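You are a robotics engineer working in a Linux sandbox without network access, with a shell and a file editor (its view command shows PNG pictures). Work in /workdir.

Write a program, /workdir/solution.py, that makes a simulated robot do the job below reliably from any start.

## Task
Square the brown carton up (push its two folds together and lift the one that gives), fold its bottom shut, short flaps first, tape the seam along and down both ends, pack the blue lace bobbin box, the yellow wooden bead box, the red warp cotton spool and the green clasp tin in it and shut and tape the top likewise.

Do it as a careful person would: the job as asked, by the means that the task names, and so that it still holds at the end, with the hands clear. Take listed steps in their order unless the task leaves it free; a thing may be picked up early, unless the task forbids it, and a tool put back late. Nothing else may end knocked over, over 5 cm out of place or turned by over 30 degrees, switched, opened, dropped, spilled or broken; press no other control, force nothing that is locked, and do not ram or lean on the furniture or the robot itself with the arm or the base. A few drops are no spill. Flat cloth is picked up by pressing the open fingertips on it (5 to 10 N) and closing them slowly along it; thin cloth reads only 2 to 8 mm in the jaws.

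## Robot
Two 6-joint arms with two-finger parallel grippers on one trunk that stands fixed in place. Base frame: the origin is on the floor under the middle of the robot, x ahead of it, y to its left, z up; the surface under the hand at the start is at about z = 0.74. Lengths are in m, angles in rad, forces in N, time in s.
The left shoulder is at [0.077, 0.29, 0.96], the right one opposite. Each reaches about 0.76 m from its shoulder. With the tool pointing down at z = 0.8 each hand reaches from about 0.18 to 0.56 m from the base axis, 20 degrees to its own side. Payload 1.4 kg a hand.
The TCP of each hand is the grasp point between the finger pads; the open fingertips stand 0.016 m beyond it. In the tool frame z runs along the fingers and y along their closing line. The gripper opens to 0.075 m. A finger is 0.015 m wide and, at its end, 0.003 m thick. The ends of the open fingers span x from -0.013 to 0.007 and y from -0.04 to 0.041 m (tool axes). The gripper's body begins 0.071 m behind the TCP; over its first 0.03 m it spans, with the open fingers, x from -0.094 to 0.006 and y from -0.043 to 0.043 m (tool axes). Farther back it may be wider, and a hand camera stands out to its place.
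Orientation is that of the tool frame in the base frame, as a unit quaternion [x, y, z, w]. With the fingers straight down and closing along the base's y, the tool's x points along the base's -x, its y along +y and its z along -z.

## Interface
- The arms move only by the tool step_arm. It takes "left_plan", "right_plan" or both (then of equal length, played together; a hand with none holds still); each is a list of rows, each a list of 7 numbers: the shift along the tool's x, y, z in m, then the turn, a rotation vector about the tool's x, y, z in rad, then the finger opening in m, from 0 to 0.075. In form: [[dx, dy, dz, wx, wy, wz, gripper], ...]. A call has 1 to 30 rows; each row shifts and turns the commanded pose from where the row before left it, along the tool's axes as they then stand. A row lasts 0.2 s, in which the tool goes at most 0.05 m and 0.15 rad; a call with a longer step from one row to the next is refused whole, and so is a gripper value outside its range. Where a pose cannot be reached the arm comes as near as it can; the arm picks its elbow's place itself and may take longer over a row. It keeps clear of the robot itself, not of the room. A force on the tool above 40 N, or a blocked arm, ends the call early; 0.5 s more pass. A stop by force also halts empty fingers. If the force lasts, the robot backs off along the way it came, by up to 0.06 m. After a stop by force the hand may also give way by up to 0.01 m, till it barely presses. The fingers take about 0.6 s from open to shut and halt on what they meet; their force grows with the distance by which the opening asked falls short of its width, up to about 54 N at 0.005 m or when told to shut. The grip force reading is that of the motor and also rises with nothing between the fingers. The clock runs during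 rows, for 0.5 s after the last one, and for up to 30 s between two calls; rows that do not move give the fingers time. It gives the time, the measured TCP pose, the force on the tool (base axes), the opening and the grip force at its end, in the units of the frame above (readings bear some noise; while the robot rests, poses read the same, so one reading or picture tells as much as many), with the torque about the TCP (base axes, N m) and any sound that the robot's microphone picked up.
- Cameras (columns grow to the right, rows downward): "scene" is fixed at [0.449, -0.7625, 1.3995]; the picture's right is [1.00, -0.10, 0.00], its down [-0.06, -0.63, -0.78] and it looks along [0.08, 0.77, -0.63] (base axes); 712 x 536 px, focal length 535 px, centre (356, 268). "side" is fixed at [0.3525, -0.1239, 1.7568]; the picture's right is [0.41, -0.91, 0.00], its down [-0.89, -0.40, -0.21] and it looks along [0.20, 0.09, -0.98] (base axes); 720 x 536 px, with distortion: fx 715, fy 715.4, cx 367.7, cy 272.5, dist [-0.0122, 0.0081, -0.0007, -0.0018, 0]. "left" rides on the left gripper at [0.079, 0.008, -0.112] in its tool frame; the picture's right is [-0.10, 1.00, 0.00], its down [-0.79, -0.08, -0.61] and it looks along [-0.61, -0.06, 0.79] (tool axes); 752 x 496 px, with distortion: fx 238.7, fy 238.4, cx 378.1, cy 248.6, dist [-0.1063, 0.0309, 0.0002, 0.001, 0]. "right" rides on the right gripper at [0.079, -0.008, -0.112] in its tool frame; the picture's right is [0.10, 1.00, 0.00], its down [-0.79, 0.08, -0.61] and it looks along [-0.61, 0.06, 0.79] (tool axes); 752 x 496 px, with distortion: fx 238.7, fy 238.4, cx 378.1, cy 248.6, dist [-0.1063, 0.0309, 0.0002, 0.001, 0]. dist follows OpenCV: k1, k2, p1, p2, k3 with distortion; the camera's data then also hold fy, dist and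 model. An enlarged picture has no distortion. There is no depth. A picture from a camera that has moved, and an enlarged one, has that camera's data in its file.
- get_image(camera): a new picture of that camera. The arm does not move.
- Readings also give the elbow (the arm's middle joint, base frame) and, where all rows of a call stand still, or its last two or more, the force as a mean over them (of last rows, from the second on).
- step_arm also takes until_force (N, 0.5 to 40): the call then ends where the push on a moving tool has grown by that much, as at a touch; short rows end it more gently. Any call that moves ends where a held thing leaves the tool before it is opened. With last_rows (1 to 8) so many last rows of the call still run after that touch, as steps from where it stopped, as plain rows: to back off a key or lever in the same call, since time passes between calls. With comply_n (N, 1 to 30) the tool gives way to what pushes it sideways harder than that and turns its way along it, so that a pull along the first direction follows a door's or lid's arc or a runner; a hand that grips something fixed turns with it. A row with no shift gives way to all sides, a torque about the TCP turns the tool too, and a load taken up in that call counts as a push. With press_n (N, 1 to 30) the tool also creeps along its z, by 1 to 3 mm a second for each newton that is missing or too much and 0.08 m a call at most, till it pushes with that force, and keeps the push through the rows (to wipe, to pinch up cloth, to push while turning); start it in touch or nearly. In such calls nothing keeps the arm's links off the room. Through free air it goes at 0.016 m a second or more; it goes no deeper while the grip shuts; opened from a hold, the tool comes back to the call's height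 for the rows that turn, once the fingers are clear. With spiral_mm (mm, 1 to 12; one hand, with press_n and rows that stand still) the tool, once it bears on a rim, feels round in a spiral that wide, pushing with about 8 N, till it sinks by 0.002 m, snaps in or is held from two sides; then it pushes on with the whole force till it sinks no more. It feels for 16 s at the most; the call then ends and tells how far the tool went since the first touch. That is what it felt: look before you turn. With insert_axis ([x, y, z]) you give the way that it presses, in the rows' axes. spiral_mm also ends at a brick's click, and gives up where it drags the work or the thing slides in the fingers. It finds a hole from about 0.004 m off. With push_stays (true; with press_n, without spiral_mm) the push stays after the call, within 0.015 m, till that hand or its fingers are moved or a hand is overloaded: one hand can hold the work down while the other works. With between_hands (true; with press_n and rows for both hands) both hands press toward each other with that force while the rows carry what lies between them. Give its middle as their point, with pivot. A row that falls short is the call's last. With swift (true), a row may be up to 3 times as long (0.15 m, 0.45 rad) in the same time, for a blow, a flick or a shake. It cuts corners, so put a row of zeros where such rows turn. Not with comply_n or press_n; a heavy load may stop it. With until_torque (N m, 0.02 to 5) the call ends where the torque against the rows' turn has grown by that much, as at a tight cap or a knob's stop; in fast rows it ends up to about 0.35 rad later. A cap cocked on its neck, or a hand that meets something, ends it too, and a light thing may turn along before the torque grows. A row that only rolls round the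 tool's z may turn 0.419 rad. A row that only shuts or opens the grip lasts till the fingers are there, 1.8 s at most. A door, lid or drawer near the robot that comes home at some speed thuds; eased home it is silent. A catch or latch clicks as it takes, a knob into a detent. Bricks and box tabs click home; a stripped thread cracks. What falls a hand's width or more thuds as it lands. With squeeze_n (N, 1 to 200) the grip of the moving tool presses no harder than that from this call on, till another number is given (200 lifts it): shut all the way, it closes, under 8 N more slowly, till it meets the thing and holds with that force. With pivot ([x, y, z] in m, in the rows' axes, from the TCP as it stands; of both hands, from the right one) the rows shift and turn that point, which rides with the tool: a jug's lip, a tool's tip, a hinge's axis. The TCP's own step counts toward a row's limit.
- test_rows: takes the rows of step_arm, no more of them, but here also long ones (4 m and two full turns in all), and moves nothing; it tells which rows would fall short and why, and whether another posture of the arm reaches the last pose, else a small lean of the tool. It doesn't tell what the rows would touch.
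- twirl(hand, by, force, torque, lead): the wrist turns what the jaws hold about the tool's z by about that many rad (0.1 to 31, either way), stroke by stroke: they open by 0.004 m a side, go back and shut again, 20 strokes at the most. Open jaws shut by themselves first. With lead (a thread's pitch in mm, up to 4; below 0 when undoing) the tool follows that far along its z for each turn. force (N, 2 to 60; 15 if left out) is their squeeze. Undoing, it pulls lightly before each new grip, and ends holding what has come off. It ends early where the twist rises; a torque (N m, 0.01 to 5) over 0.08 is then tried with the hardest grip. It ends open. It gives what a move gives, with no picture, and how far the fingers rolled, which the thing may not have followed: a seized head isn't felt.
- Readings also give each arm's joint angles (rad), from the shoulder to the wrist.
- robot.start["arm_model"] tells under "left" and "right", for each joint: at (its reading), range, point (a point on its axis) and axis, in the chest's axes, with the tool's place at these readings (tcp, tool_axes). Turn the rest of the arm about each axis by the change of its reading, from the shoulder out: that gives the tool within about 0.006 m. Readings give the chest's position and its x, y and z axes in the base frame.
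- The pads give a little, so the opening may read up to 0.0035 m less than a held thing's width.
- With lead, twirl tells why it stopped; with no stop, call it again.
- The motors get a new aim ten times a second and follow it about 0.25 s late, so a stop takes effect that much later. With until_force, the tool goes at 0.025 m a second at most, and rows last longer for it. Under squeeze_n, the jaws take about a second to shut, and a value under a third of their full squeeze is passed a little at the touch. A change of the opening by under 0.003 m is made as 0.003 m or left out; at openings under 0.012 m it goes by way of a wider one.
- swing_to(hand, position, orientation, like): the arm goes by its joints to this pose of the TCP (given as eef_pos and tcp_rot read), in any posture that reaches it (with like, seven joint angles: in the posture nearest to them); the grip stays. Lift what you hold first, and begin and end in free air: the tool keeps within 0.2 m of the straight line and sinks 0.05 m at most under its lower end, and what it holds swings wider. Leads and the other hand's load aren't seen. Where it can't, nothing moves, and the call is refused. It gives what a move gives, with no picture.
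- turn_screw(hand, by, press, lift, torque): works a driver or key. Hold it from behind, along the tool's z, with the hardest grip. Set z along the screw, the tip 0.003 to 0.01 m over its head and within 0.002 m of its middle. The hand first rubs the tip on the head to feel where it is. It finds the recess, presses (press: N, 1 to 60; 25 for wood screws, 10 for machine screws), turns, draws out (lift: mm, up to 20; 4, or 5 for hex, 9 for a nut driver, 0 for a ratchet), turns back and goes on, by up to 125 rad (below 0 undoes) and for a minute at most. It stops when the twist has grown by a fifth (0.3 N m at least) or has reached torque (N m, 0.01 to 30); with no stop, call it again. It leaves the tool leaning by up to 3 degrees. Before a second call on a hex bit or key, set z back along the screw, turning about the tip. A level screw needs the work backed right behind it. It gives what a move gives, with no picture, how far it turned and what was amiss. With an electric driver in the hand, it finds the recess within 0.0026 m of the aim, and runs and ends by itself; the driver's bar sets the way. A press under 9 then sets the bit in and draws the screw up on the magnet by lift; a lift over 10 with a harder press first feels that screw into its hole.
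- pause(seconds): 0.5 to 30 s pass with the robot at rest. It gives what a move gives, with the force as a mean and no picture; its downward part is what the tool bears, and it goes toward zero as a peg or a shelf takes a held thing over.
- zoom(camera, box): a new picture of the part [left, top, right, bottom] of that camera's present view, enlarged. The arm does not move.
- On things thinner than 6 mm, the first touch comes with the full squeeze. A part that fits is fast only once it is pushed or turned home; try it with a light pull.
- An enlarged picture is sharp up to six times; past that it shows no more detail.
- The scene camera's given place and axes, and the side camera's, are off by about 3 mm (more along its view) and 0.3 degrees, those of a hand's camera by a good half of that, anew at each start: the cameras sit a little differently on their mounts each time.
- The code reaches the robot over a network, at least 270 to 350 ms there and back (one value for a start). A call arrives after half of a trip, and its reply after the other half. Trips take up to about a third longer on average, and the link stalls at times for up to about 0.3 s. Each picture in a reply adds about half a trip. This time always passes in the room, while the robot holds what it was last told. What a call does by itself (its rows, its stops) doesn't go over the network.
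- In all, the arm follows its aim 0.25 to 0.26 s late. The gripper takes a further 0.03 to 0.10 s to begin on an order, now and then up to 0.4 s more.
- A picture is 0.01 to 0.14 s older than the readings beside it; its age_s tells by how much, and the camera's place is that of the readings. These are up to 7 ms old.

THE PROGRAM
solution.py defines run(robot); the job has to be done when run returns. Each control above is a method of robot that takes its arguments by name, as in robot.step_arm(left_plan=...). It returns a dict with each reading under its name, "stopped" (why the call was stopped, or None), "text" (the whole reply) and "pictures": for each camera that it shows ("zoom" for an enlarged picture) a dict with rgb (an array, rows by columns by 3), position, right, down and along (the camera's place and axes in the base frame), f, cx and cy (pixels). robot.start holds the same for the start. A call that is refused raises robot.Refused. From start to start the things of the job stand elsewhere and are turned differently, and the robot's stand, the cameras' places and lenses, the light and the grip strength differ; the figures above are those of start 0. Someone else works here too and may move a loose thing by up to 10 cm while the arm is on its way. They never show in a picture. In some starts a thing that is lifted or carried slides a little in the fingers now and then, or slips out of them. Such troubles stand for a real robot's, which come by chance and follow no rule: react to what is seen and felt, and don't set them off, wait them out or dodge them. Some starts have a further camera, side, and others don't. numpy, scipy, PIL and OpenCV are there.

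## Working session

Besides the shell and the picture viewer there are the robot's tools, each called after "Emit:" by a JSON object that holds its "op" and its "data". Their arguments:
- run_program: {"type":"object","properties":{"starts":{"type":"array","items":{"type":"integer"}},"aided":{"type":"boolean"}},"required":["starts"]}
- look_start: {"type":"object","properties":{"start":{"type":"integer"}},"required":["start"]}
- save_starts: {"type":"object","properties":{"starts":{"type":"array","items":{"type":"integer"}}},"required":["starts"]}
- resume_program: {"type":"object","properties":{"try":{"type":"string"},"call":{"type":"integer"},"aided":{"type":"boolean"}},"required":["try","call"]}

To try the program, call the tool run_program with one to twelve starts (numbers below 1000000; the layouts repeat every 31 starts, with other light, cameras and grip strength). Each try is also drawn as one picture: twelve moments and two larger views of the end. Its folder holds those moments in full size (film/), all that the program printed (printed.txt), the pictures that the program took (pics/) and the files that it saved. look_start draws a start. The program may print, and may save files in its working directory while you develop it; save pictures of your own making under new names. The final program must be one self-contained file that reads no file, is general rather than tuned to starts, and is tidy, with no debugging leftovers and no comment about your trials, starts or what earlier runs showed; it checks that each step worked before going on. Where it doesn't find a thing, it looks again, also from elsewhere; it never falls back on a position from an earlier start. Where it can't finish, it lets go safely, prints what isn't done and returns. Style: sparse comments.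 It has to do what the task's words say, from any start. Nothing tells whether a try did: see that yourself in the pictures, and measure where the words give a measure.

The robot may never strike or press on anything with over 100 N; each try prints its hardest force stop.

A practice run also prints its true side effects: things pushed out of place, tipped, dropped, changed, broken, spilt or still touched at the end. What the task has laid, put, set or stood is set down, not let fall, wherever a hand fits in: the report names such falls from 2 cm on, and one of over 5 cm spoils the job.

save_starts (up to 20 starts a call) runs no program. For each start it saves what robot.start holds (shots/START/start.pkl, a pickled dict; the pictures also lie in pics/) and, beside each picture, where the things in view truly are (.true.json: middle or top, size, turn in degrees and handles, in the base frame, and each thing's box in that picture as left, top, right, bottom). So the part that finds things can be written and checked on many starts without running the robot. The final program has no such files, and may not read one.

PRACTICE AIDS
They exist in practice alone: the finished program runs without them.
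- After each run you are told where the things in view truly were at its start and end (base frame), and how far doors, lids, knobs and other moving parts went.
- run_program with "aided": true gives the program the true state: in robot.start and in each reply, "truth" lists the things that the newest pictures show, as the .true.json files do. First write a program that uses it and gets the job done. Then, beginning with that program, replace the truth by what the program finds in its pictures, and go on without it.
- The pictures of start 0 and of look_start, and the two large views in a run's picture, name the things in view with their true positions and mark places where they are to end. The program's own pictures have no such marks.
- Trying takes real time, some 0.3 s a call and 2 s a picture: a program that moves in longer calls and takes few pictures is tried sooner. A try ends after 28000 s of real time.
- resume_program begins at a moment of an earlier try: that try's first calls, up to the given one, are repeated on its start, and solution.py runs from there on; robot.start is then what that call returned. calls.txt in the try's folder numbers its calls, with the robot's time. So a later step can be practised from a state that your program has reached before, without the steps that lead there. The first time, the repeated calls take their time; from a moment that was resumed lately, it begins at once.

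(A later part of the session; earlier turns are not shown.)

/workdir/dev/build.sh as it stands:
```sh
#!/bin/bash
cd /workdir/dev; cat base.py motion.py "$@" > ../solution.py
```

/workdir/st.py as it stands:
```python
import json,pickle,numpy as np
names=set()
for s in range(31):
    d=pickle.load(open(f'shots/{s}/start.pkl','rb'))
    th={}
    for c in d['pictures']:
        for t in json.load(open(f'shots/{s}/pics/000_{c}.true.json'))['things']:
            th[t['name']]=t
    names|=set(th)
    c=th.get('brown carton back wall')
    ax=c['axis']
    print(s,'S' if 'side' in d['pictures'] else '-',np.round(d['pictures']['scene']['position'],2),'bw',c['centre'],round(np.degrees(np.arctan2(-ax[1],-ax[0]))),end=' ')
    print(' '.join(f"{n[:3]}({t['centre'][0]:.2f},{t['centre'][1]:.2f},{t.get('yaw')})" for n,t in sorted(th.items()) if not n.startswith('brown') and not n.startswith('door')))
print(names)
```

```bash
cd /workdir; ls; ls src dev; wc -l src/*; cat src/a_base.py src/b_arm.py
```

```text
__pycache__
dev
last.sh
pics
runs
shots
solution.py
src
st.py
start0
dev:
base.py
bot0.py
build.sh
camx.py
cmd.py
exp1.py
exp2.py
exp3.py
kin.py
lib.py
mont.py
motion.py
resume.py
search1.py
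stiff.py

src:
a_base.py
b_arm.py
build.sh
c_geo.py
dev.py
fake.py
lib.py
x_box.py
x_clamp.py
x_gun1.py
x_gun2.py
x_long.py
x_pinch.py
x_short.py
x_sq.py
x_sq2.py
x_t.py
   97 src/a_base.py
  174 src/b_arm.py
    7 src/build.sh
   90 src/c_geo.py
  125 src/dev.py
   33 src/fake.py
    5 src/lib.py
   95 src/x_box.py
   57 src/x_clamp.py
   49 src/x_gun1.py
   37 src/x_gun2.py
   61 src/x_long.py
   95 src/x_pinch.py
   27 src/x_short.py
   58 src/x_sq.py
   63 src/x_sq2.py
   14 src/x_t.py
 1087 total
import numpy as np
import cv2
from scipy.spatial.transform import Rotation as Rot

TABLE = 0.74
UP = np.array([0.0, 0.0, 1.0])
HANDS = ('left', 'right')
OPEN = 0.075
TIP = 0.016
rad = np.radians


class Trouble(Exception):
    pass


def vec(*a):
    return np.array(a, float)


def unit(v):
    v = np.asarray(v, float)
    return v / np.linalg.norm(v)


def rot(axis, angle):
    return Rot.from_rotvec(unit(axis) * angle).as_matrix()


def frame(z, x):
    """Tool axes with the fingers along z and the camera side as near to x as can be."""
    z = unit(z)
    x = unit(np.asarray(x, float) - z * (z @ x))
    return np.column_stack([x, np.cross(z, x), z])


def heading(a):
    return vec(np.cos(a), np.sin(a), 0)


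def bearing(v):
    return np.arctan2(v[1], v[0])


def wrap(a, period=2 * np.pi):
    return (a + period / 2) % period - period / 2


def mix(a, b, angle):
    return np.cos(angle) * a + np.sin(angle) * b


class Pose:
    def __init__(self, p, R):
        self.p = np.array(p, float)
        self.R = np.array(R, float)

    def __mul__(self, o):
        return Pose(self.p + self.R @ o.p, self.R @ o.R)

    def __call__(self, x):
        return np.asarray(x, float) @ self.R.T + self.p

    def inv(self):
        return Pose(-self.R.T @ self.p, self.R.T)

    def shifted(self, d):
        return Pose(self.p + d, self.R)

    def back(self, d):
        return Pose(self.p - d * self.R[:, 2], self.R)

    def turned(self, axis, angle, about=None):
        r = rot(axis, angle)
        c = self.p if about is None else np.asarray(about, float)
        return Pose(c + r @ (self.p - c), r @ self.R)

    def toward(self, o, t):
        w = Rot.from_matrix(self.R.T @ o.R).as_rotvec()
        return Pose(self.p + t * (o.p - self.p), self.R @ Rot.from_rotvec(t * w).as_matrix())

    def gap(self, o):
        return np.linalg.norm(o.p - self.p), Rot.from_matrix(self.R.T @ o.R).magnitude()

    @property
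    def yaw(self):
        return bearing(self.R[:, 0])


def flat_pose(p, yaw):
    return Pose(p, rot(UP, yaw))


def tip_pose(tip, z, x):
    return Pose(tip, frame(z, x)).back(TIP)


# ---------------------------------------------------------------- arms

SIDE = {'left': -1, 'right': 1}
UPPER, FORE, CRANK = 0.264, np.hypot(0.245, 0.06), np.arctan2(0.06, 0.245)
LINK, REACH, OFFSET = 0.074, 0.1663, 0.044
LOW = vec(-2.583, -1.536, 0.035, -1.536, 0.035, -2.059)
HIGH = vec(3.019, 2.059, 3.054, 1.536, 3.107, 2.059)
STIFFNESS = vec(320, 320, 320, 18, 12, 10)
LEVEL = np.array([[0, 0, 1], [0, 1, 0], [-1, 0, 0.0]])


def shoulder(hand):
    return vec(0.06, -0.3 * SIDE[hand], 0.96)


def rot_y(a):
    c, s = np.cos(a), np.sin(a)
    return np.array([[c, 0, s], [0, 1, 0], [-s, 0, c]])


def rot_z(a):
    c, s = np.cos(a), np.sin(a)
    return np.array([[c, -s, 0], [s, c, 0], [0, 0, 1]])


def joints(hand, pose):
    """Joint angles for a tool pose, and how far they are from the nearest limit."""
    s = SIDE[hand]
    w = pose((-OFFSET, 0, -REACH)) - shoulder(hand)
    azimuth = bearing(w)
    local = rot_z(-azimuth) @ pose.R
    z = local[:, 2]
    yaw = np.arcsin(np.clip(z[1], -1, 1))
    pitch = wrap(np.arctan2(-z[2], z[0]) - 1) + 1
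    roll = bearing(((rot_y(pitch) @ rot_z(yaw) @ LEVEL).T @ local)[:, 0])
    a, b = np.hypot(w[0], w[1]) - 0.02 - LINK * np.cos(pitch), w[2] + LINK * np.sin(pitch)
    d = np.hypot(a, b)
    bend = np.arccos(np.clip((d * d - UPPER ** 2 - FORE ** 2) / (2 * UPPER * FORE), -1, 1))
    lean = np.arctan2(a, b) - np.arctan2(FORE * np.sin(bend), UPPER + FORE * np.cos(bend))
    q = vec(s * azimuth, lean, bend + CRANK, pitch - lean - bend - CRANK + np.pi / 2, np.pi / 2 - s * yaw, s * roll)
    return q, min((q - LOW).min(), (HIGH - q).min(), 10 * (UPPER + FORE - d))


def chain(hand, q):
    """Elbow, pitch joint, wrist and tool pose for joint angles."""
    s = SIDE[hand]
    pitch = q[1] + q[2] + q[3] - np.pi / 2
    out = heading(s * q[0])
    elbow = shoulder(hand) + 0.02 * out + UPPER * mix(UP, out, q[1])
    knuckle = elbow + FORE * mix(UP, out, q[1] + q[2] - CRANK)
    wrist = knuckle + LINK * mix(out, -UP, pitch)
    R = rot_z(s * q[0]) @ rot_y(pitch) @ rot_z(s * (np.pi / 2 - q[4])) @ LEVEL @ rot_z(s * q[5])
    return elbow, knuckle, wrist, Pose(wrist + R @ (OFFSET, 0, REACH), R)


def tool(hand, q):
    return chain(hand, q)[3]


def margin(hand, poses):
    return min(joints(hand, p)[1] for p in poses)


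def eased(hand, pose):
    """The pose, pitched as little as it takes to lie well within reach."""
    across = np.cross(UP, pose.p - shoulder(hand))
    options = [pose.turned(across, rad(a)) for a in sorted(range(-60, 61, 3), key=abs)]
    return max(options, key=lambda p: min(joints(hand, p)[1], rad(6)))


def leaning(hand, pose, force, at=None):
    """The command under which the soft arm, held at pose, pushes with force at a point."""
    q = joints(hand, pose)[0]
    local = pose.inv()(pose((0, 0, TIP)) if at is None else at)
    here = tool(hand, q)(local)
    torque = vec(*[(tool(hand, q + 1e-4 * e)(local) - here) @ force / 1e-4 for e in np.eye(6)])
    return tool(hand, q + torque / STIFFNESS)


class Arms:
    def __init__(self, robot):
        self.robot = robot
        self.state = robot.start
        self.cmd = {h: self.read(h) for h in HANDS}
        self.grip = {h: OPEN for h in HANDS}

    def read(self, hand):
        return Pose(self.state[hand + '_eef_pos'], Rot.from_quat(self.state[hand + '_tcp_rot']).as_matrix())

    def force(self, hand):
        return np.array(self.state[hand + '_ft_force'])

    def opening(self, hand):
        return self.state[hand + '_opening']

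    def send(self, track, **options):
        plans = {}
        for h, poses in track.items():
            steps = [a.inv() * b for a, b in zip([self.cmd[h]] + poses, poses)]
            plans[h + '_plan'] = [[*map(float, s.p), *map(float, Rot.from_matrix(s.R).as_rotvec()), float(self.grip[h])]
                                  for s in steps]
            self.cmd[h] = poses[-1]
        self.state = self.robot.step_arm(**plans, **options)
        stopped = self.state['stopped'] or ('out of reach' in self.state['text'] and 'out of reach')
        if stopped:
            for h in track:
                self.cmd[h] = self.read(h)
        return stopped

    def follow(self, ways, between, step, turn, grip, rest, **options):
        self.grip.update(grip or {})
        for h in grip or {}:
            ways.setdefault(h, [self.cmd[h]])
        track = {h: [self.cmd[h]] for h in ways}
        for k in range(max(map(len, ways.values()))):
            legs = {h: between(h, track[h][-1], w[min(k, len(w) - 1)]) for h, w in ways.items()}
            n = 1
            while True:
                rows = {h: [leg(i / n) for i in range(n + 1)] for h, leg in legs.items()}
                worst = max(max(d / step, a / turn) for r in rows.values() for d, a in map(Pose.gap, r, r[1:]))
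                if worst <= 1.0001:
                    break
                n = max(n + 1, int(n * worst))
            for h in ways:
                track[h] += rows[h][1:]
        track = {h: t[1:] + t[-1:] * rest for h, t in track.items()}
        for i in range(0, max(map(len, track.values())), 30):
            stopped = self.send({h: t[i:i + 30] for h, t in track.items()}, **options)
            if stopped:
                return stopped
        return None

    @staticmethod
    def ways(left, right):
        return {h: [w] if isinstance(w, Pose) else list(w) for h, w in zip(HANDS, (left, right)) if w is not None}

    def move(self, left=None, right=None, step=0.025, turn=0.12, grip=None, rest=0, **options):
        """Straight legs through the given poses; both hands keep in step."""
        return self.follow(self.ways(left, right), lambda h, a, b: lambda t: a.toward(b, t),
                           step, turn, grip, rest, **options)

    def travel(self, left=None, right=None, step=0.048, turn=0.145, grip=None, rest=0, **options):
        """Like move, with each leg even in the joint angles."""
        def between(h, a, b):
            qa, qb = joints(h, a)[0], joints(h, b)[0]
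            return lambda t: a if t == 0 else b if t == 1 else tool(h, qa + t * (qb - qa))
        return self.follow(self.ways(left, right), between, step, turn, grip, rest, **options)

    def reset(self, hand):
        """In free air: makes the robot's commanded pose a known one again."""
        pose = self.read(hand)
        self.state = self.robot.swing_to(hand=hand, position=pose.p.tolist(),
                                         orientation=Rot.from_matrix(pose.R).as_quat().tolist(),
                                         like=list(self.state[hand + '_joint angles']))
        self.cmd[hand] = pose

    def feel(self, **poses):
        """Lowers fingertips from just above poses until they bear; gives the height errors found."""
        self.move(**{h: p.shifted(0.008 * UP) for h, p in poses.items()}, step=0.02)
        found = {}
        for depth in np.arange(0.002, 0.025, 0.005):
            todo = {h: p.shifted(-depth * UP) for h, p in poses.items() if h not in found}
            self.move(**todo, rest=1)
            for h in todo:
                if self.read(h).p[2] - todo[h].p[2] > 0.0055:
                    found[h] = self.read(h).p[2] - poses[h].p[2]
            if len(found) == len(poses):
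                return found
        raise Trouble('a fingertip found nothing to stand on')

    def jaws(self, rest=2, **grip):
        return self.move(grip=grip, rest=rest)
```

```bash
cd /workdir/src; cat c_geo.py dev.py build.sh; cat ../last.sh
```

```text
# ---------------------------------------------------------------- room for the hands

def hand_balls(opening=0.0):
    """The hand as balls (x, y, z, radius) in the tool frame."""
    balls = []
    for s in (-1, 1):
        y = s * opening / 2
        balls += [(x, y + s * r, z, r) for z, r, xs in ((0.013, 0.002, (0.005, -0.011)), (-0.005, 0.004, (0.003, -0.013)),
                                                        (-0.025, 0.006, (0.001, -0.022)), (-0.045, 0.007, (0, -0.02, -0.04)),
                                                        (-0.063, 0.008, (-0.001, -0.035, -0.07))) for x in xs]
        balls += [(x, s * 0.031, -0.085, 0.013) for x in (-0.006, -0.044, -0.082)]
    balls += [(x, 0, -0.085, 0.013) for x in (-0.006, -0.082)]
    balls += [(-0.044, 0, z, 0.033) for z in (-0.115, -0.14)] + [(-0.044, 0, -0.17, 0.045)]
    balls += [(0.079, 0, -0.112, 0.02), (0.05, 0, -0.12, 0.008), (0.025, 0, -0.127, 0.008), (0, 0, -0.133, 0.008)]
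    return np.array(balls)


def placed(pose, balls):
    return np.column_stack([pose(balls[:, :3]), balls[:, 3]])


def arm_balls(hand, pose, opening=0.0):
    elbow, knuckle, wrist, _ = chain(hand, joints(hand, pose)[0])
    links = [(*(knuckle + t * (elbow - knuckle)), 0.042) for t in np.linspace(0, 1, 5)] + [(*(knuckle + wrist) / 2, 0.045)]
    return np.vstack([placed(pose, hand_balls(opening)), links])


def clear_of_box(balls, pose, half):
    d = np.abs(pose.inv()(balls[:, :3])) - half
    return (np.linalg.norm(np.maximum(d, 0), axis=1) + np.minimum(d.max(axis=1), 0) - balls[:, 3]).min()


def clear_of_balls(a, b):
    return (np.linalg.norm(a[:, None, :3] - b[None, :, :3], axis=2) - a[:, None, 3] - b[None, :, 3]).min()


def clear_of_room(balls, boxes):
    return min([(balls[:, 2] - balls[:, 3]).min() - TABLE] + [clear_of_box(balls, *b) for b in boxes])


def route(hand, start, goal, boxes, other, opening, load=None):
    """Poses to pass on the way, even in the joint angles, that keep clear of the boxes and the other arm."""
    def room(pose):
        balls = arm_balls(hand, pose, opening)
        if load is not None:
            balls = np.vstack([balls, placed(pose, load)])
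        return min(clear_of_room(balls, boxes), clear_of_balls(balls, other))

    ends = [(p.p, room(p)) for p in (start, goal)]

    def worst(way):
        q = [joints(hand, p)[0] for p in [start] + way]
        found = 1.0
        for a, b in zip(q, q[1:]):
            for t in np.linspace(0, 1, 3 + int(np.abs(b - a).max() / 0.12))[1:]:
                pose = tool(hand, a + t * (b - a))
                need = min([0.035] + [c + 0.25 * np.linalg.norm(pose.p - p) - 0.004 for p, c in ends])
                found = min(found, room(pose) - need)
        return found

    def lifted(pose, up, home):
        return eased(hand, pose.shifted(up * UP + home * unit((shoulder(hand) - pose.p) * (1, 1, 0))))

    options = [[goal]]
    for up, home in (0.05, 0), (0.1, 0), (0.15, 0.03), (0.2, 0.06), (0.1, 0.1), (0.25, 0.1):
        top = max(start.p[2], goal.p[2]) + up - 0.05
        a, b = [lifted(p, max(top - p.p[2], up / 2), home) for p in (start, goal)]
        middle = lifted(tool(hand, (joints(hand, start)[0] + joints(hand, goal)[0]) / 2), up, home)
        options += [w for w in ([middle, goal], [a, goal], [b, goal], [a, b, goal], [a, middle, b, goal]) if margin(hand, w[:-1]) > 0]
    best, most = None, -1.0
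    for way in options:
        found = worst(way)
        if found > most:
            best, most = way, found
        if most >= 0:
            break
    return best, most


def go(A, boxes, grip=None, load=None, **goals):
    """Takes the hands through free air to their goals."""
    ways = {}
    for h, goal in goals.items():
        other = HANDS[1 - HANDS.index(h)]
        balls = np.vstack([arm_balls(other, p, A.grip[other]) for p in (A.cmd[other], goals.get(other, A.cmd[other]))])
        ways[h], room = route(h, A.cmd[h], goal, boxes, balls, max(A.grip[h], (grip or {}).get(h, 0)), load)
        log('   route', h, len(ways[h]), round(room, 3))
    return A.travel(**ways, grip=grip)
# ---- dev only
import pickle, base64, zlib
np.set_printoptions(precision=4, suppress=True, linewidth=200)
LOG = open('log.txt', 'w')
REC = []


def log(*a):
    print(*a, file=LOG, flush=True)


class Proxy:
    def __init__(self, robot, n=0):
        self._r = robot
        self.n = n
        self.start = robot.start
        self.Refused = robot.Refused
        self.truth = {}; self.now = {}
        self._take(robot.start)

    def _take(self, r):
        t = r.get('truth')
        if t:
            t = t['things'] if isinstance(t, dict) else t
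            self.now = {x['name']: x for x in t}
            self.truth.update(self.now)

    def __getattr__(self, name):
        f = getattr(self._r, name)
        def call(**kw):
            r = f(**kw)
            self.n += 1
            self._take(r)
            return r
        return call


_send = Arms.send


def send(self, track, **options):
    for h, t in track.items():
        m = margin(h, t)
        if m < 0.03:
            k = int(np.argmin([joints(h, p)[1] for p in t]))
            log('   !!MARGIN', h, round(np.degrees(m), 1), 'row', k, np.round(np.degrees(joints(h, t[k])[0])))
    aim = {h: t[-1] for h, t in track.items()}
    stopped = _send(self, track, **options)
    REC.append((self.robot.n, {h: (c.p, c.R) for h, c in self.cmd.items()}, {k: v for k, v in self.state.items() if k != 'pictures'}))
    extra = [l[:110] for l in self.state['text'].split('\n') if not l.startswith(('time', 'left_', 'right_', 'chest', 'stops so')) and 'joints allow' not in l]
    for h in track:
        m = self.read(h)
        i = lambda v: ' '.join(f'{x:.0f}' for x in v)
        log(f"#{self.robot.n} t{self.state['time']:.0f} {h[0]} [{i(m.p * 1000)}] e[{i((m.p - aim[h].p) * 1000)}|"
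            f"{i(np.degrees(Rot.from_matrix(m.R @ aim[h].R.T).as_rotvec()))}] F[{i(self.force(h))}] o{self.opening(h) * 1000:.1f}", extra or '')
        extra = None
    return stopped


Arms.send = send


def show(arms, cam='scene', at=None, size=0.2):
    r = arms.robot
    if at is not None:
        c = CAMS[cam]
        q = np.array([c['right'], c['down'], c['along']]) @ (np.asarray(at) - c['position'])
        x, y, w = c['cx'] + c['f'] * q[0] / q[2], c['cy'] + c['f'] * q[1] / q[2], c['f'] * size / q[2]
        H, W = c['shape']
        x, y = np.clip(x, w, W - w), np.clip(y, 0.75 * w, H - 0.75 * w)
        r.zoom(camera=cam, box=[int(x - w), int(y - 0.75 * w), int(x + w), int(y + 0.75 * w)])
    else:
        r.get_image(camera=cam)
    th = getattr(r, 'now', {})
    short = lambda n: ''.join(w[0] for w in n.split()[2:4])
    log(f'   PIC{r.n}', ' '.join(f"{short(n)}={t['now']:.0f}" for n, t in sorted(th.items()) if 'now' in t and 'carton' in n),
        *[f"{n[-6:]}{t['centre']} {t.get('yaw', '')} {t.get('tilt', '')}" for n, t in sorted(th.items()) if n in ('brown carton', 'red tape gun')])
    return th


CAMS = {}


def begin(robot, packed=None):
    """Returns arms and a dict of saved variables."""
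    if packed is None:
        arms = Arms(Proxy(robot))
        for k, c in robot.start['pictures'].items():
            CAMS[k] = {**{a: b for a, b in c.items() if a != 'rgb'}, 'shape': c['rgb'].shape[:2]}
        return arms, {}
    n, cmd, grip, cams, truth, saved = loads(zlib.decompress(base64.b64decode(packed)))
    arms = Arms(Proxy(robot, n))
    arms.cmd, arms.grip = cmd, grip
    arms.robot.truth = truth
    CAMS.update(cams)
    return arms, saved


def dumps(x):
    import io
    class P(pickle.Pickler):
        def persistent_id(self, o):
            if isinstance(o, type) and globals().get(o.__name__) is o:
                return o.__name__
    f = io.BytesIO(); P(f, protocol=2).dump(x)
    return f.getvalue()


def loads(b):
    import io
    class U(pickle.Unpickler):
        def persistent_load(self, name):
            return globals()[name]
    return U(io.BytesIO(b)).load()


def mark(arms, name, **saved):
    if not REC or REC[-1][0] != arms.robot.n:
        arms.move(right=arms.cmd['right'])
    data = (arms.robot.n, arms.cmd, arms.grip, CAMS, arms.robot.truth, saved)
    open(f'ck_{name}.txt', 'w').write(base64.b64encode(zlib.compress(dumps(data))).decode())
    pickle.dump(REC, open('rec.pkl', 'wb'))
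    log(f'== MARK {name} call {arms.robot.n}')


#!/bin/bash
# build.sh [-r RUN NAME] files...
cd /workdir/src
CK="CK = None"
if [ "$1" = "-r" ]; then d=$(ls -d /workdir/runs/$2* | head -1); CK="CK = '$(cat $d/ck_$3.txt)'"; echo $(basename $d) $(grep "MARK $3 " $d/log.txt); shift 3; fi
{ cat a_base.py b_arm.py c_geo.py; for f in "$@"; do cat $f; done; echo; echo "$CK"; } > ../solution.py
python3 -m py_compile ../solution.py
#!/bin/bash
# last.sh cols width [first picture index] : log + montage of the newest run
d=$(ls -d /workdir/runs/* | tail -1); echo $d; cat $d/log.txt | cut -c1-260 | tail -${4:-60}
python3 /workdir/dev/mont.py ${1:-3} ${2:-500} $(ls $d/pics/*.png | grep -v /000_ | tail -${3:-12})
```

```bash
cd /workdir/src; cat x_sq.py x_short.py x_long.py x_t.py
```

```text
def flat_truth(A):
    t = A.robot.truth['brown carton back wall']
    v = -unit(vec(*t['axis'][:2], 0)); u = np.cross(v, UP)
    return flat_pose(vec(*t['centre'][:2], TABLE) - 0.07 * u, bearing(v))


def drag(A, F, G):
    spots = {'left': vec(-0.02, 0.1, 0.009), 'right': vec(-0.02, -0.1, 0.010)}
    def pose(h, P, dz=0, over=0):
        out = unit((P(spots[h]) - shoulder(h)) * (1, 1, 0))
        return tip_pose(P(spots[h]) + dz * UP + over * unit(G(spots[h]) - F(spots[h])), mix(-UP, out, rad(12)), -out)
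    A.travel(*[pose(h, F, 0.06) for h in HANDS], grip={'left': 0, 'right': 0})
    A.move(*[pose(h, F, 0.002) for h in HANDS])
    A.move(*[[pose(h, F)] * 5 + [pose(h, F.toward(G, k / 4)) for k in range(1, 5)] + [pose(h, G, 0, 0.012)] for h in HANDS], step=0.009, press_n=7)
    A.move(*[pose(h, G, 0.06) for h in HANDS])
    for h in HANDS:
        A.reset(h)


def square(A, F, dz=None, half=False):
    v = F.R[:, 0]; u = np.cross(v, UP)
    o = F.p - 0.07 * u
    def blocker(gap, lift=0, tilt=27, push=0):
        P = tip_pose(o - (gap + 0.103) * u + (lift + dz['left']) * UP, mix(-UP, u, rad(tilt)), -v)
        return leaning('left', P, push * (u - 0.3 * UP))
    def lifter(angle, lean, force=(0, 0), depth=0.011, lift=0, gap=0):
        C = o + (0.1 + gap + dz['u']) * u + (0.006 + lift + dz['right']) * UP + 0.14 * mix(u, UP, rad(angle))
        z = mix(-UP, u, rad(lean))
        n = mix(u, UP, rad(lean))
        P = tip_pose(C + depth * z + (0.011 + 0.2 * depth + 8 * depth ** 2) * n, z, u)
        return leaning('right', P, -force[0] * u - force[1] * UP, C)
    if dz is None:
        dz = {'left': 0, 'right': 0, 'u': 0}
        A.travel(blocker(0.012, 0.06), lifter(2, 0, lift=0.06, gap=0.012), grip={'right': 0.045})
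        dz.update(A.feel(left=blocker(0.012), right=lifter(2, 0, gap=0.012)))
        A.move(blocker(0.012, -0.003), lifter(2, 0, gap=0.012, lift=0.004))
        A.move(right=lifter(2, 0, gap=-0.038, lift=0.004), step=0.008, rest=1)
        dz['u'] = (A.read('right').p - lifter(2, 0).p) @ u
        log('dz', dz)
        show(A, at=F.p, size=0.3)
        mark(A, 'touch', F=F, dz=dz)
    if not half:
        plan = [(2, 8), (2, 16), (3, 23), (8, 23)]
        A.move([blocker(0.012, -0.003, push=0.6 * f) for a, f in plan], [lifter(a, 0, (f, 0), lift=0.003) for a, f in plan], step=0.015)
        plan = [(16, 19), (26, 14), (36, 10), (45, 7)]
        A.move([blocker(0.012, -0.003, push=0.5 * f) for a, f in plan], [lifter(a, -5, (f, 0)) for a, f in plan], step=0.012)
        mark(A, 'half', F=F, dz=dz)
    plan = [(55, -3, 6, 1), (65, 2, 5.5, 3), (75, 8, 5, 6), (85, 12, 4.5, 8)]
    A.move(blocker(0.012, -0.002, 45), [lifter(a, l, (f, d)) for a, l, f, d in plan], step=0.015)
    A.move([blocker(0.05, 0.02, 45), blocker(0.13, 0.2, 20)], step=0.04)
    plan = [(95, 15, 3.5, 9), (105, 18, 2.5, 9), (115, 20, 1.5, 9), (125, 20, 1, 8), (134, 20, 1, 9)]
    A.move(right=[lifter(a, l, (f, d)) for a, l, f, d in plan], step=0.012)
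    A.robot.pause(seconds=25)
    show(A, at=F.p, size=0.3)
    A.move(right=[lifter(a, 20, (1, d)) for a, d in ((130, 5), (115, 5), (100, 4), (90, 2))] + [lifter(85, 0, lift=0.06, gap=0.02)], step=0.015)
    show(A, at=F.p, size=0.3)


def standing_truth(A, rim):
    t = A.robot.truth
    l, r = [vec(*t[f'brown carton {n} wall']['centre']) for n in HANDS]
    return flat_pose((*(l + r)[:2] / 2, rim), bearing(l - r) - np.pi / 2)


def carton_box(B):
    return B.shifted(-0.05 * UP), (0.075, 0.105, 0.12)


def short_pose(hand, angle, gap=0.004):
    s = -SIDE[hand]
    first, last = {'left': ((20, 12, -0.025), (8, 18, -0.015)), 'right': ((12, 18, -0.018), (3, 13, -0.022))}[hand]
    inward, across, offset = [np.interp(angle, (90, 150), v) for v in zip(first, last)]
    flap = Pose((0, s * 0.1015, -0.003), rot((1, 0, 0), s * rad(angle)))
    arm = np.interp(angle, (120, 150), (0.05, 0.046))
    return tip_pose(flap((offset, s * gap, arm)), (np.tan(rad(across)), -s * np.tan(rad(inward)), -1), (-1, 0, 0))


def fold_short(A, B):
    at = lambda h, a, gap=0.004: B * short_pose(h, a, gap)
    go(A, [carton_box(B)], **{h: at(h, 0, 0.035) for h in HANDS}, grip={'left': 0, 'right': 0})
    A.move(*[[at(h, a) for a in (0, 15, 30, 45, 60, 75, 90, 105, 120, 135, 145, 157)] for h in HANDS], step=0.012)
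    A.robot.pause(seconds=5)
    show(A, at=B.p, size=0.25)
    A.move(*[[at(h, a) for a in (140, 120, 105, 90, 75)] + [eased(h, at(h, 75).shifted(d * UP)) for d in (0.04, 0.09)] for h in HANDS], step=0.015)
    show(A, at=B.p, size=0.25)
def long_pose(B, hand, angle, gap=0.004, push=0, arm=0.053):
    s = -SIDE[hand]
    inward, across, roll = rad({'left': (28, -52, 60), 'right': (30, 15, 135)}[hand])
    F = Pose((s * 0.0715, 0, 0), rot((0, 1, 0), -s * rad(angle)))
    P = B * tip_pose(F((s * gap, 0.04, arm)), (-s * np.tan(inward), np.tan(across), -1), heading(roll))
    return leaning(hand, P, (B * F).R @ (-s * push, 0, 0))


def fold_long(A, B):
    at = lambda h, *a, **k: long_pose(B, h, *a, **k)
    go(A, [carton_box(B)], left=at('left', 0, 0.03, arm=0), right=at('right', 0, 0.03), grip={'left': 0, 'right': 0})
    for h, o in ('right', 'left'), ('left', 'right'):
        A.move(**{h: at(h, 0, 0.03), o: at(o, 0, 0.03, arm=0)})
        for plan in ((0, 0), (10, 3.5), (20, 6), (30, 5.5)), ((45, 5), (60, 4.5), (75, 4.5), (90, 7)):
            A.move(**{h: [at(h, a, push=f) for a, f in plan], o: [at(o, 0, push=f * np.cos(rad(a)), arm=-0.004) for a, f in plan]}, step=0.01)
            show(A, at=B.p, size=0.25)
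        A.robot.pause(seconds=2)
        A.move(**{h: [at(h, a) for a in (90, 65, 40)] + [at(h, 30, 0.03)], o: at(o, 0, 0.03, arm=0)}, step=0.015)
        show(A, at=B.p, size=0.25)


def gun_pose(roller, T, lam):
    u = -mix(UP, T, rad(lam)); n = np.cross(UP, T)
    return Pose(roller, np.column_stack([u, np.cross(n, u), n]))


def gun_grip(back, tilt, flip):
    return Pose((-back, 0.033, -0.007), frame((np.sin(tilt), 0, -np.cos(tilt)), (1 if flip else -1, 0, 0)))


def take_gun(A, B):
    t = A.robot.truth['red tape gun']
    C = flat_pose(t['centre'], rad(t['yaw']))
    G = C * flat_pose((0.1415, -0.0505, 0), 0)
    P = G * gun_grip(0.22, 0, False)
    go(A, [carton_box(B), (C, (0.155, 0.063, 0.03))], right=P.back(0.08), grip={'right': 0.05})
    A.move(right=P, rest=1)
    A.jaws(right=0)
    turn = rad(58) - C.yaw
    A.move(right=[P.shifted(0.012 * UP)] + [P.turned(UP, turn * k / 4, C.p).shifted(0.012 * UP) for k in range(1, 5)] + [P.turned(UP, turn, C.p)], step=0.02)
    A.jaws(right=0.05)
    G = G.turned(UP, turn, C.p)
    A.move(right=A.cmd['right'].back(0.08))
    g = gun_grip(0.19, rad(15), True)
    P = G * g
    A.travel(right=P.back(0.08))
    A.move(right=P, rest=1)
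    A.jaws(right=0)
    A.move(right=P.shifted(0.15 * UP))
    return g


def hold_pose(B, z, y=0.075, force=0):
    P = B * tip_pose((0, y, z), (0, -np.tan(rad(42)), -1), (0, 1, 0))
    return leaning('left', P, -force * UP)


def taper(B, g, y, z, lam, force=(0, 0), x=0):
    roller = B((x, y, z))
    G = gun_pose(roller, B.R[:, 1], lam)
    return leaning('right', leaning('right', G * g, 5.3 * UP, G((-0.11, 0.05, 0))), B.R @ (0, *force), roller)
def run(robot):
    A, S = begin(robot, CK)
    B, g = S['B'], S['g']
    p = vec(0.5, 0.14, 0.87)
    P = Pose(p, frame(unit(vec(0.05, -1, -0.45)), (0, 0, -1)))
    log(np.degrees(joints('left', P)[0]))
    A.move(left=P, step=0.03)
    A.robot.get_image(camera='left')
    A.move(right=taper(B, g, 0.15, -0.04, 58), step=0.01)
    A.robot.get_image(camera='left')
    A.move(right=taper(B, g, 0.15, 0.06, 50), step=0.01)
    A.robot.get_image(camera='left')
    show(A, at=B((0, 0.1, 0)), size=0.15)
    show(A, 'side', at=B((0, 0.1, 0)), size=0.15)
```

```bash
cd /workdir; python3 st.py | cut -c1-230; ls runs | tail -15; ls shots/24 shots/24/pics; cat runs/038*/log.txt | cut -c1-220 | tail -40
```

```text
0 S [ 0.45 -0.76  1.4 ] bw [0.583, -0.255, 0.75] 30 blu(0.44,0.22,-117.0) gre(0.68,-0.05,-70.0) red(0.57,0.26,95.0) yel(0.54,0.14,-2.0)
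1 S [ 0.34 -0.68  1.57] bw [0.416, -0.253, 0.75] -10 blu(0.45,0.21,10.0) gre(0.53,0.12,14.0) red(0.37,0.14,-70.0) yel(0.62,0.05,-94.0)
2 S [ 0.21 -0.6   1.51] bw [0.333, -0.136, 0.75] -37 blu(0.32,0.30,145.0) gre(0.48,0.27,-60.0) red(0.42,0.18,88.0) yel(0.55,0.17,-116.0)
3 S [ 0.23 -1.    1.58] bw [0.523, -0.194, 0.75] 15 blu(0.41,0.13,-137.0) gre(0.50,0.24,-32.0) red(0.56,0.11,-31.0) yel(0.70,0.04,40.0)
4 S [ 0.37 -0.76  1.41] bw [0.494, -0.27, 0.75] -11 blu(0.64,0.07,88.0) gre(0.55,0.24,-101.0) red(0.44,0.15,-101.0) yel(0.66,0.19,109.0)
5 S [-0.13 -1.3   1.75] bw [0.413, -0.235, 0.75] -17 blu(0.41,0.17,71.0) gre(0.54,0.20,111.0) red(0.55,0.10,39.0) yel(0.64,-0.00,157.0)
6 S [ 0.16 -0.7   1.36] bw [0.445, -0.19, 0.75] 0 blu(0.37,0.21,80.0) gre(0.47,0.11,-9.0) red(0.58,0.09,24.0) yel(0.63,0.24,33.0)
7 S [ 0.15 -0.85  1.88] bw [0.495, -0.29, 0.75] 0 blu(0.33,0.07,-85.0) gre(0.46,0.21,23.0) red(0.53,-0.00,175.0) yel(0.61,0.13,71.0)
8 S [ 0.27 -0.69  1.32] bw [0.428, -0.165, 0.75] -27 blu(0.48,0.26,-93.0) gre(0.42,0.13,24.0) red(0.68,0.24,-90.0) yel(0.57,0.17,-28.0)
9 S [ 0.18 -1.04  1.59] bw [0.507, -0.204, 0.75] 40 blu(0.32,0.10,-13.0) gre(0.61,0.03,39.0) red(0.46,0.13,-90.0) yel(0.35,0.19,14.0)
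10 S [ 0.3  -0.8   1.43] bw [0.445, -0.264, 0.75] 15 blu(0.42,0.16,-23.0) gre(0.66,0.02,-102.0) red(0.62,0.12,-64.0) yel(0.48,0.04,31.0)
11 S [ 0.   -0.65  1.34] bw [0.413, -0.191, 0.75] 28 blu(0.34,0.13,88.0) gre(0.43,0.09,-116.0) red(0.41,0.25,-138.0) yel(0.51,0.15,-101.0)
12 S [ 0.33 -0.61  1.54] bw [0.431, -0.273, 0.75] -14 blu(0.64,0.04,-128.0) gre(0.49,0.28,159.0) red(0.63,0.24,159.0) yel(0.52,0.07,40.0)
13 S [ 0.1  -0.54  1.42] bw [0.47, -0.155, 0.75] -6 blu(0.74,0.23,-136.0) gre(0.57,0.17,-127.0) red(0.36,0.24,152.0) yel(0.55,0.38,141.0)
14 S [0.76 0.42 1.54] bw [0.517, -0.217, 0.75] -1 blu(0.43,0.11,13.0) gre(0.42,0.20,7.0) red(0.61,-0.44,-1.0) red(0.70,0.19,-1.0) yel(0.54,0.11,-75.0)
15 S [ 0.21 -0.65  1.55] bw [0.426, -0.208, 0.75] -18 blu(0.31,0.17,81.0) gre(0.52,0.21,-103.0) red(0.42,0.13,-64.0) yel(0.59,0.20,-84.0)
16 S [ 0.34 -0.72  1.34] bw [0.504, -0.245, 0.75] -4 blu(0.46,0.17,-130.0) gre(0.60,0.07,-155.0) red(0.62,0.30,109.0) yel(0.60,0.17,-123.0)
17 S [-0.23 -0.95  1.51] bw [0.446, -0.283, 0.75] 25 blu(0.38,0.10,76.0) gre(0.55,0.14,13.0) red(0.47,-0.50,16.0) red(0.62,-0.10,-52.0) yel(0.48,0.03,-54.0)
18 S [ 0.23 -0.72  1.52] bw [0.419, -0.257, 0.75] -59 blu(0.36,0.07,94.0) gre(0.41,0.19,-77.0) red(0.54,0.13,-39.0) yel(0.58,0.02,20.0)
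19 S [-0.06 -0.81  1.4 ] bw [0.249, -0.291, 0.75] -63 blu(0.62,0.06,108.0) gre(0.48,0.02,-154.0) red(0.34,-0.00,-71.0) yel(0.57,-0.07,-60.0)
20 S [ 0.18 -0.58  1.53] bw [0.526, -0.186, 0.75] 38 blu(0.39,0.22,-151.0) gre(0.45,0.12,43.0) red(0.60,0.13,-28.0) yel(0.58,0.24,-93.0)
21 S [ 0.19 -0.65  1.4 ] bw [0.495, -0.14, 0.75] 0 blu(0.37,0.20,99.0) gre(0.68,0.20,8.0) red(0.51,0.15,149.0) yel(0.52,0.28,-80.0)
22 S [ 0.23 -0.76  1.82] bw [0.409, -0.224, 0.75] 9 blu(0.36,0.19,101.0) gre(0.60,0.30,81.0) red(0.50,0.13,-48.0) yel(0.38,0.34,86.0)
23 S [ 0.09 -0.59  1.33] bw [0.399, -0.143, 0.75] 2 blu(0.33,0.26,-83.0) gre(0.65,0.12,12.0) red(0.50,0.29,161.0) yel(0.46,0.37,-13.0)
24 S [ 0.71 -0.44  1.62] bw [0.395, -0.24, 0.75] 0 blu(0.35,0.22,-176.0) gre(0.49,0.20,-168.0) red(0.41,-0.49,10.0) red(0.26,0.11,-59.0) yel(0.60,0.14,-154.0)
25 S [ 0.62 -0.58  1.48] bw [0.431, -0.199, 0.75] 11 blu(0.41,0.27,134.0) gre(0.56,0.23,-91.0) red(0.39,0.16,-52.0) yel(0.58,0.13,-104.0)
26 S [ 0.63 -0.55  1.54] bw [0.534, -0.125, 0.75] 68 blu(0.34,0.32,39.0) gre(0.60,0.25,48.0) red(0.46,0.13,41.0) yel(0.51,0.25,67.0)
27 S [ 0.79 -0.66  1.37] bw [0.462, -0.084, 0.75] -3 blu(0.44,0.24,-130.0) gre(0.72,0.13,-51.0) red(0.54,0.26,105.0) yel(0.66,0.26,-20.0)
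28 S [ 0.71 -0.39  1.6 ] bw [0.515, -0.184, 0.75] 10 blu(0.38,0.17,-75.0) gre(0.38,0.30,79.0) red(0.51,-0.42,-11.0) red(0.46,0.12,93.0) yel(0.61,0.33,-130.0)
29 S [ 0.66 -0.52  1.63] bw [0.573, -0.007, 0.75] 105 blu(0.34,0.20,-113.0) gre(0.42,0.35,96.0) red(0.54,-0.38,11.0) red(0.56,0.25,-72.0) yel(0.45,0.24,31.0)
30 S [ 0.14 -0.68  1.43] bw [0.302, -0.115, 0.75] -3 blu(0.36,0.20,11.0) gre(0.43,0.31,-46.0) red(0.54,0.26,150.0) yel(0.49,0.11,-91.0)
{'brown carton inside', 'red warp cotton spool', 'door', 'brown carton left top flap', 'brown carton front top flap', 'brown carton left wall', 'red tape gun', 'green clasp tin', 'brown carton right bottom flap', 'brown carton lef
025_start24
026_start24
027_start24
028_start24
029_start24
030_start24
031_start24
032_start24
033_start24
034_start24
035_start24
036_start24
037_start24
038_start24
039_start24
shots/24:
pics
start.pkl

shots/24/pics:
000_left.json
000_left.png
000_left.true.json
000_right.json
000_right.png
000_right.true.json
000_scene.json
000_scene.png
000_scene.true.json
000_side.json
000_side.png
000_side.true.json
#100 t216 l [379 -59 961] e[-1 1 -1|-0 0 -0] F[-2 1 -1] o55.9 
#101 t219 l [499 249 898] e[-1 -1 -2|-0 0 -0] F[-2 -1 0] o55.9 
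   PIC102 bb=90 bt=0 bw=93 fb=90 lb=93 lw=87 rb=91 rt=-0 rw=87 carton[0.381, -0.189, 0.86] -56.0 90 pe gun[0.466, -0.195, 1.069] -56.0 90
#103 t226 r [325 39 1075] e[3 -5 6|-4 -2 -0] F[-0 -2 6] o21.8 ['heard: rip, rip, rip, rip']
   PIC104 bb=90 bt=1 bw=93 fb=90 ft=1 lb=93 lt=-0 lw=87 rb=91 carton[0.376, -0.181, 0.868] -56.0 90 pe gun[0.341, -0.007, 1.056] -54.0 92
#105 t228 r [325 39 1075] e[3 -5 6|-4 -2 -0] F[-1 -1 5] o21.8 
== MARK edge call 105
#106 t230 r [303 64 1042] e[-1 3 -6|1 2 1] F[-2 -4 -5] o21.8 
   PIC107 bb=90 bt=1 bw=93 fb=90 ft=1 lb=93 lt=-0 lw=87 rb=91 carton[0.382, -0.19, 0.86] -56.0 90 pe gun[0.318, 0.015, 1.031] -57.0 90
#109 t234 r [305 62 979] e[-1 3 -6|1 2 0] F[-1 0 -2] o21.8 
   PIC110 bb=90 bt=1 bw=93 fb=90 ft=1 lb=93 lt=-0 lw=87 rb=91 carton[0.384, -0.192, 0.86] -55.0 90 pe gun[0.318, 0.015, 0.969] -57.0 90
#112 t236 r [305 62 979] e[-1 3 -6|1 2 0] F[-0 0 -2] o21.8 
== MARK down call 112
```

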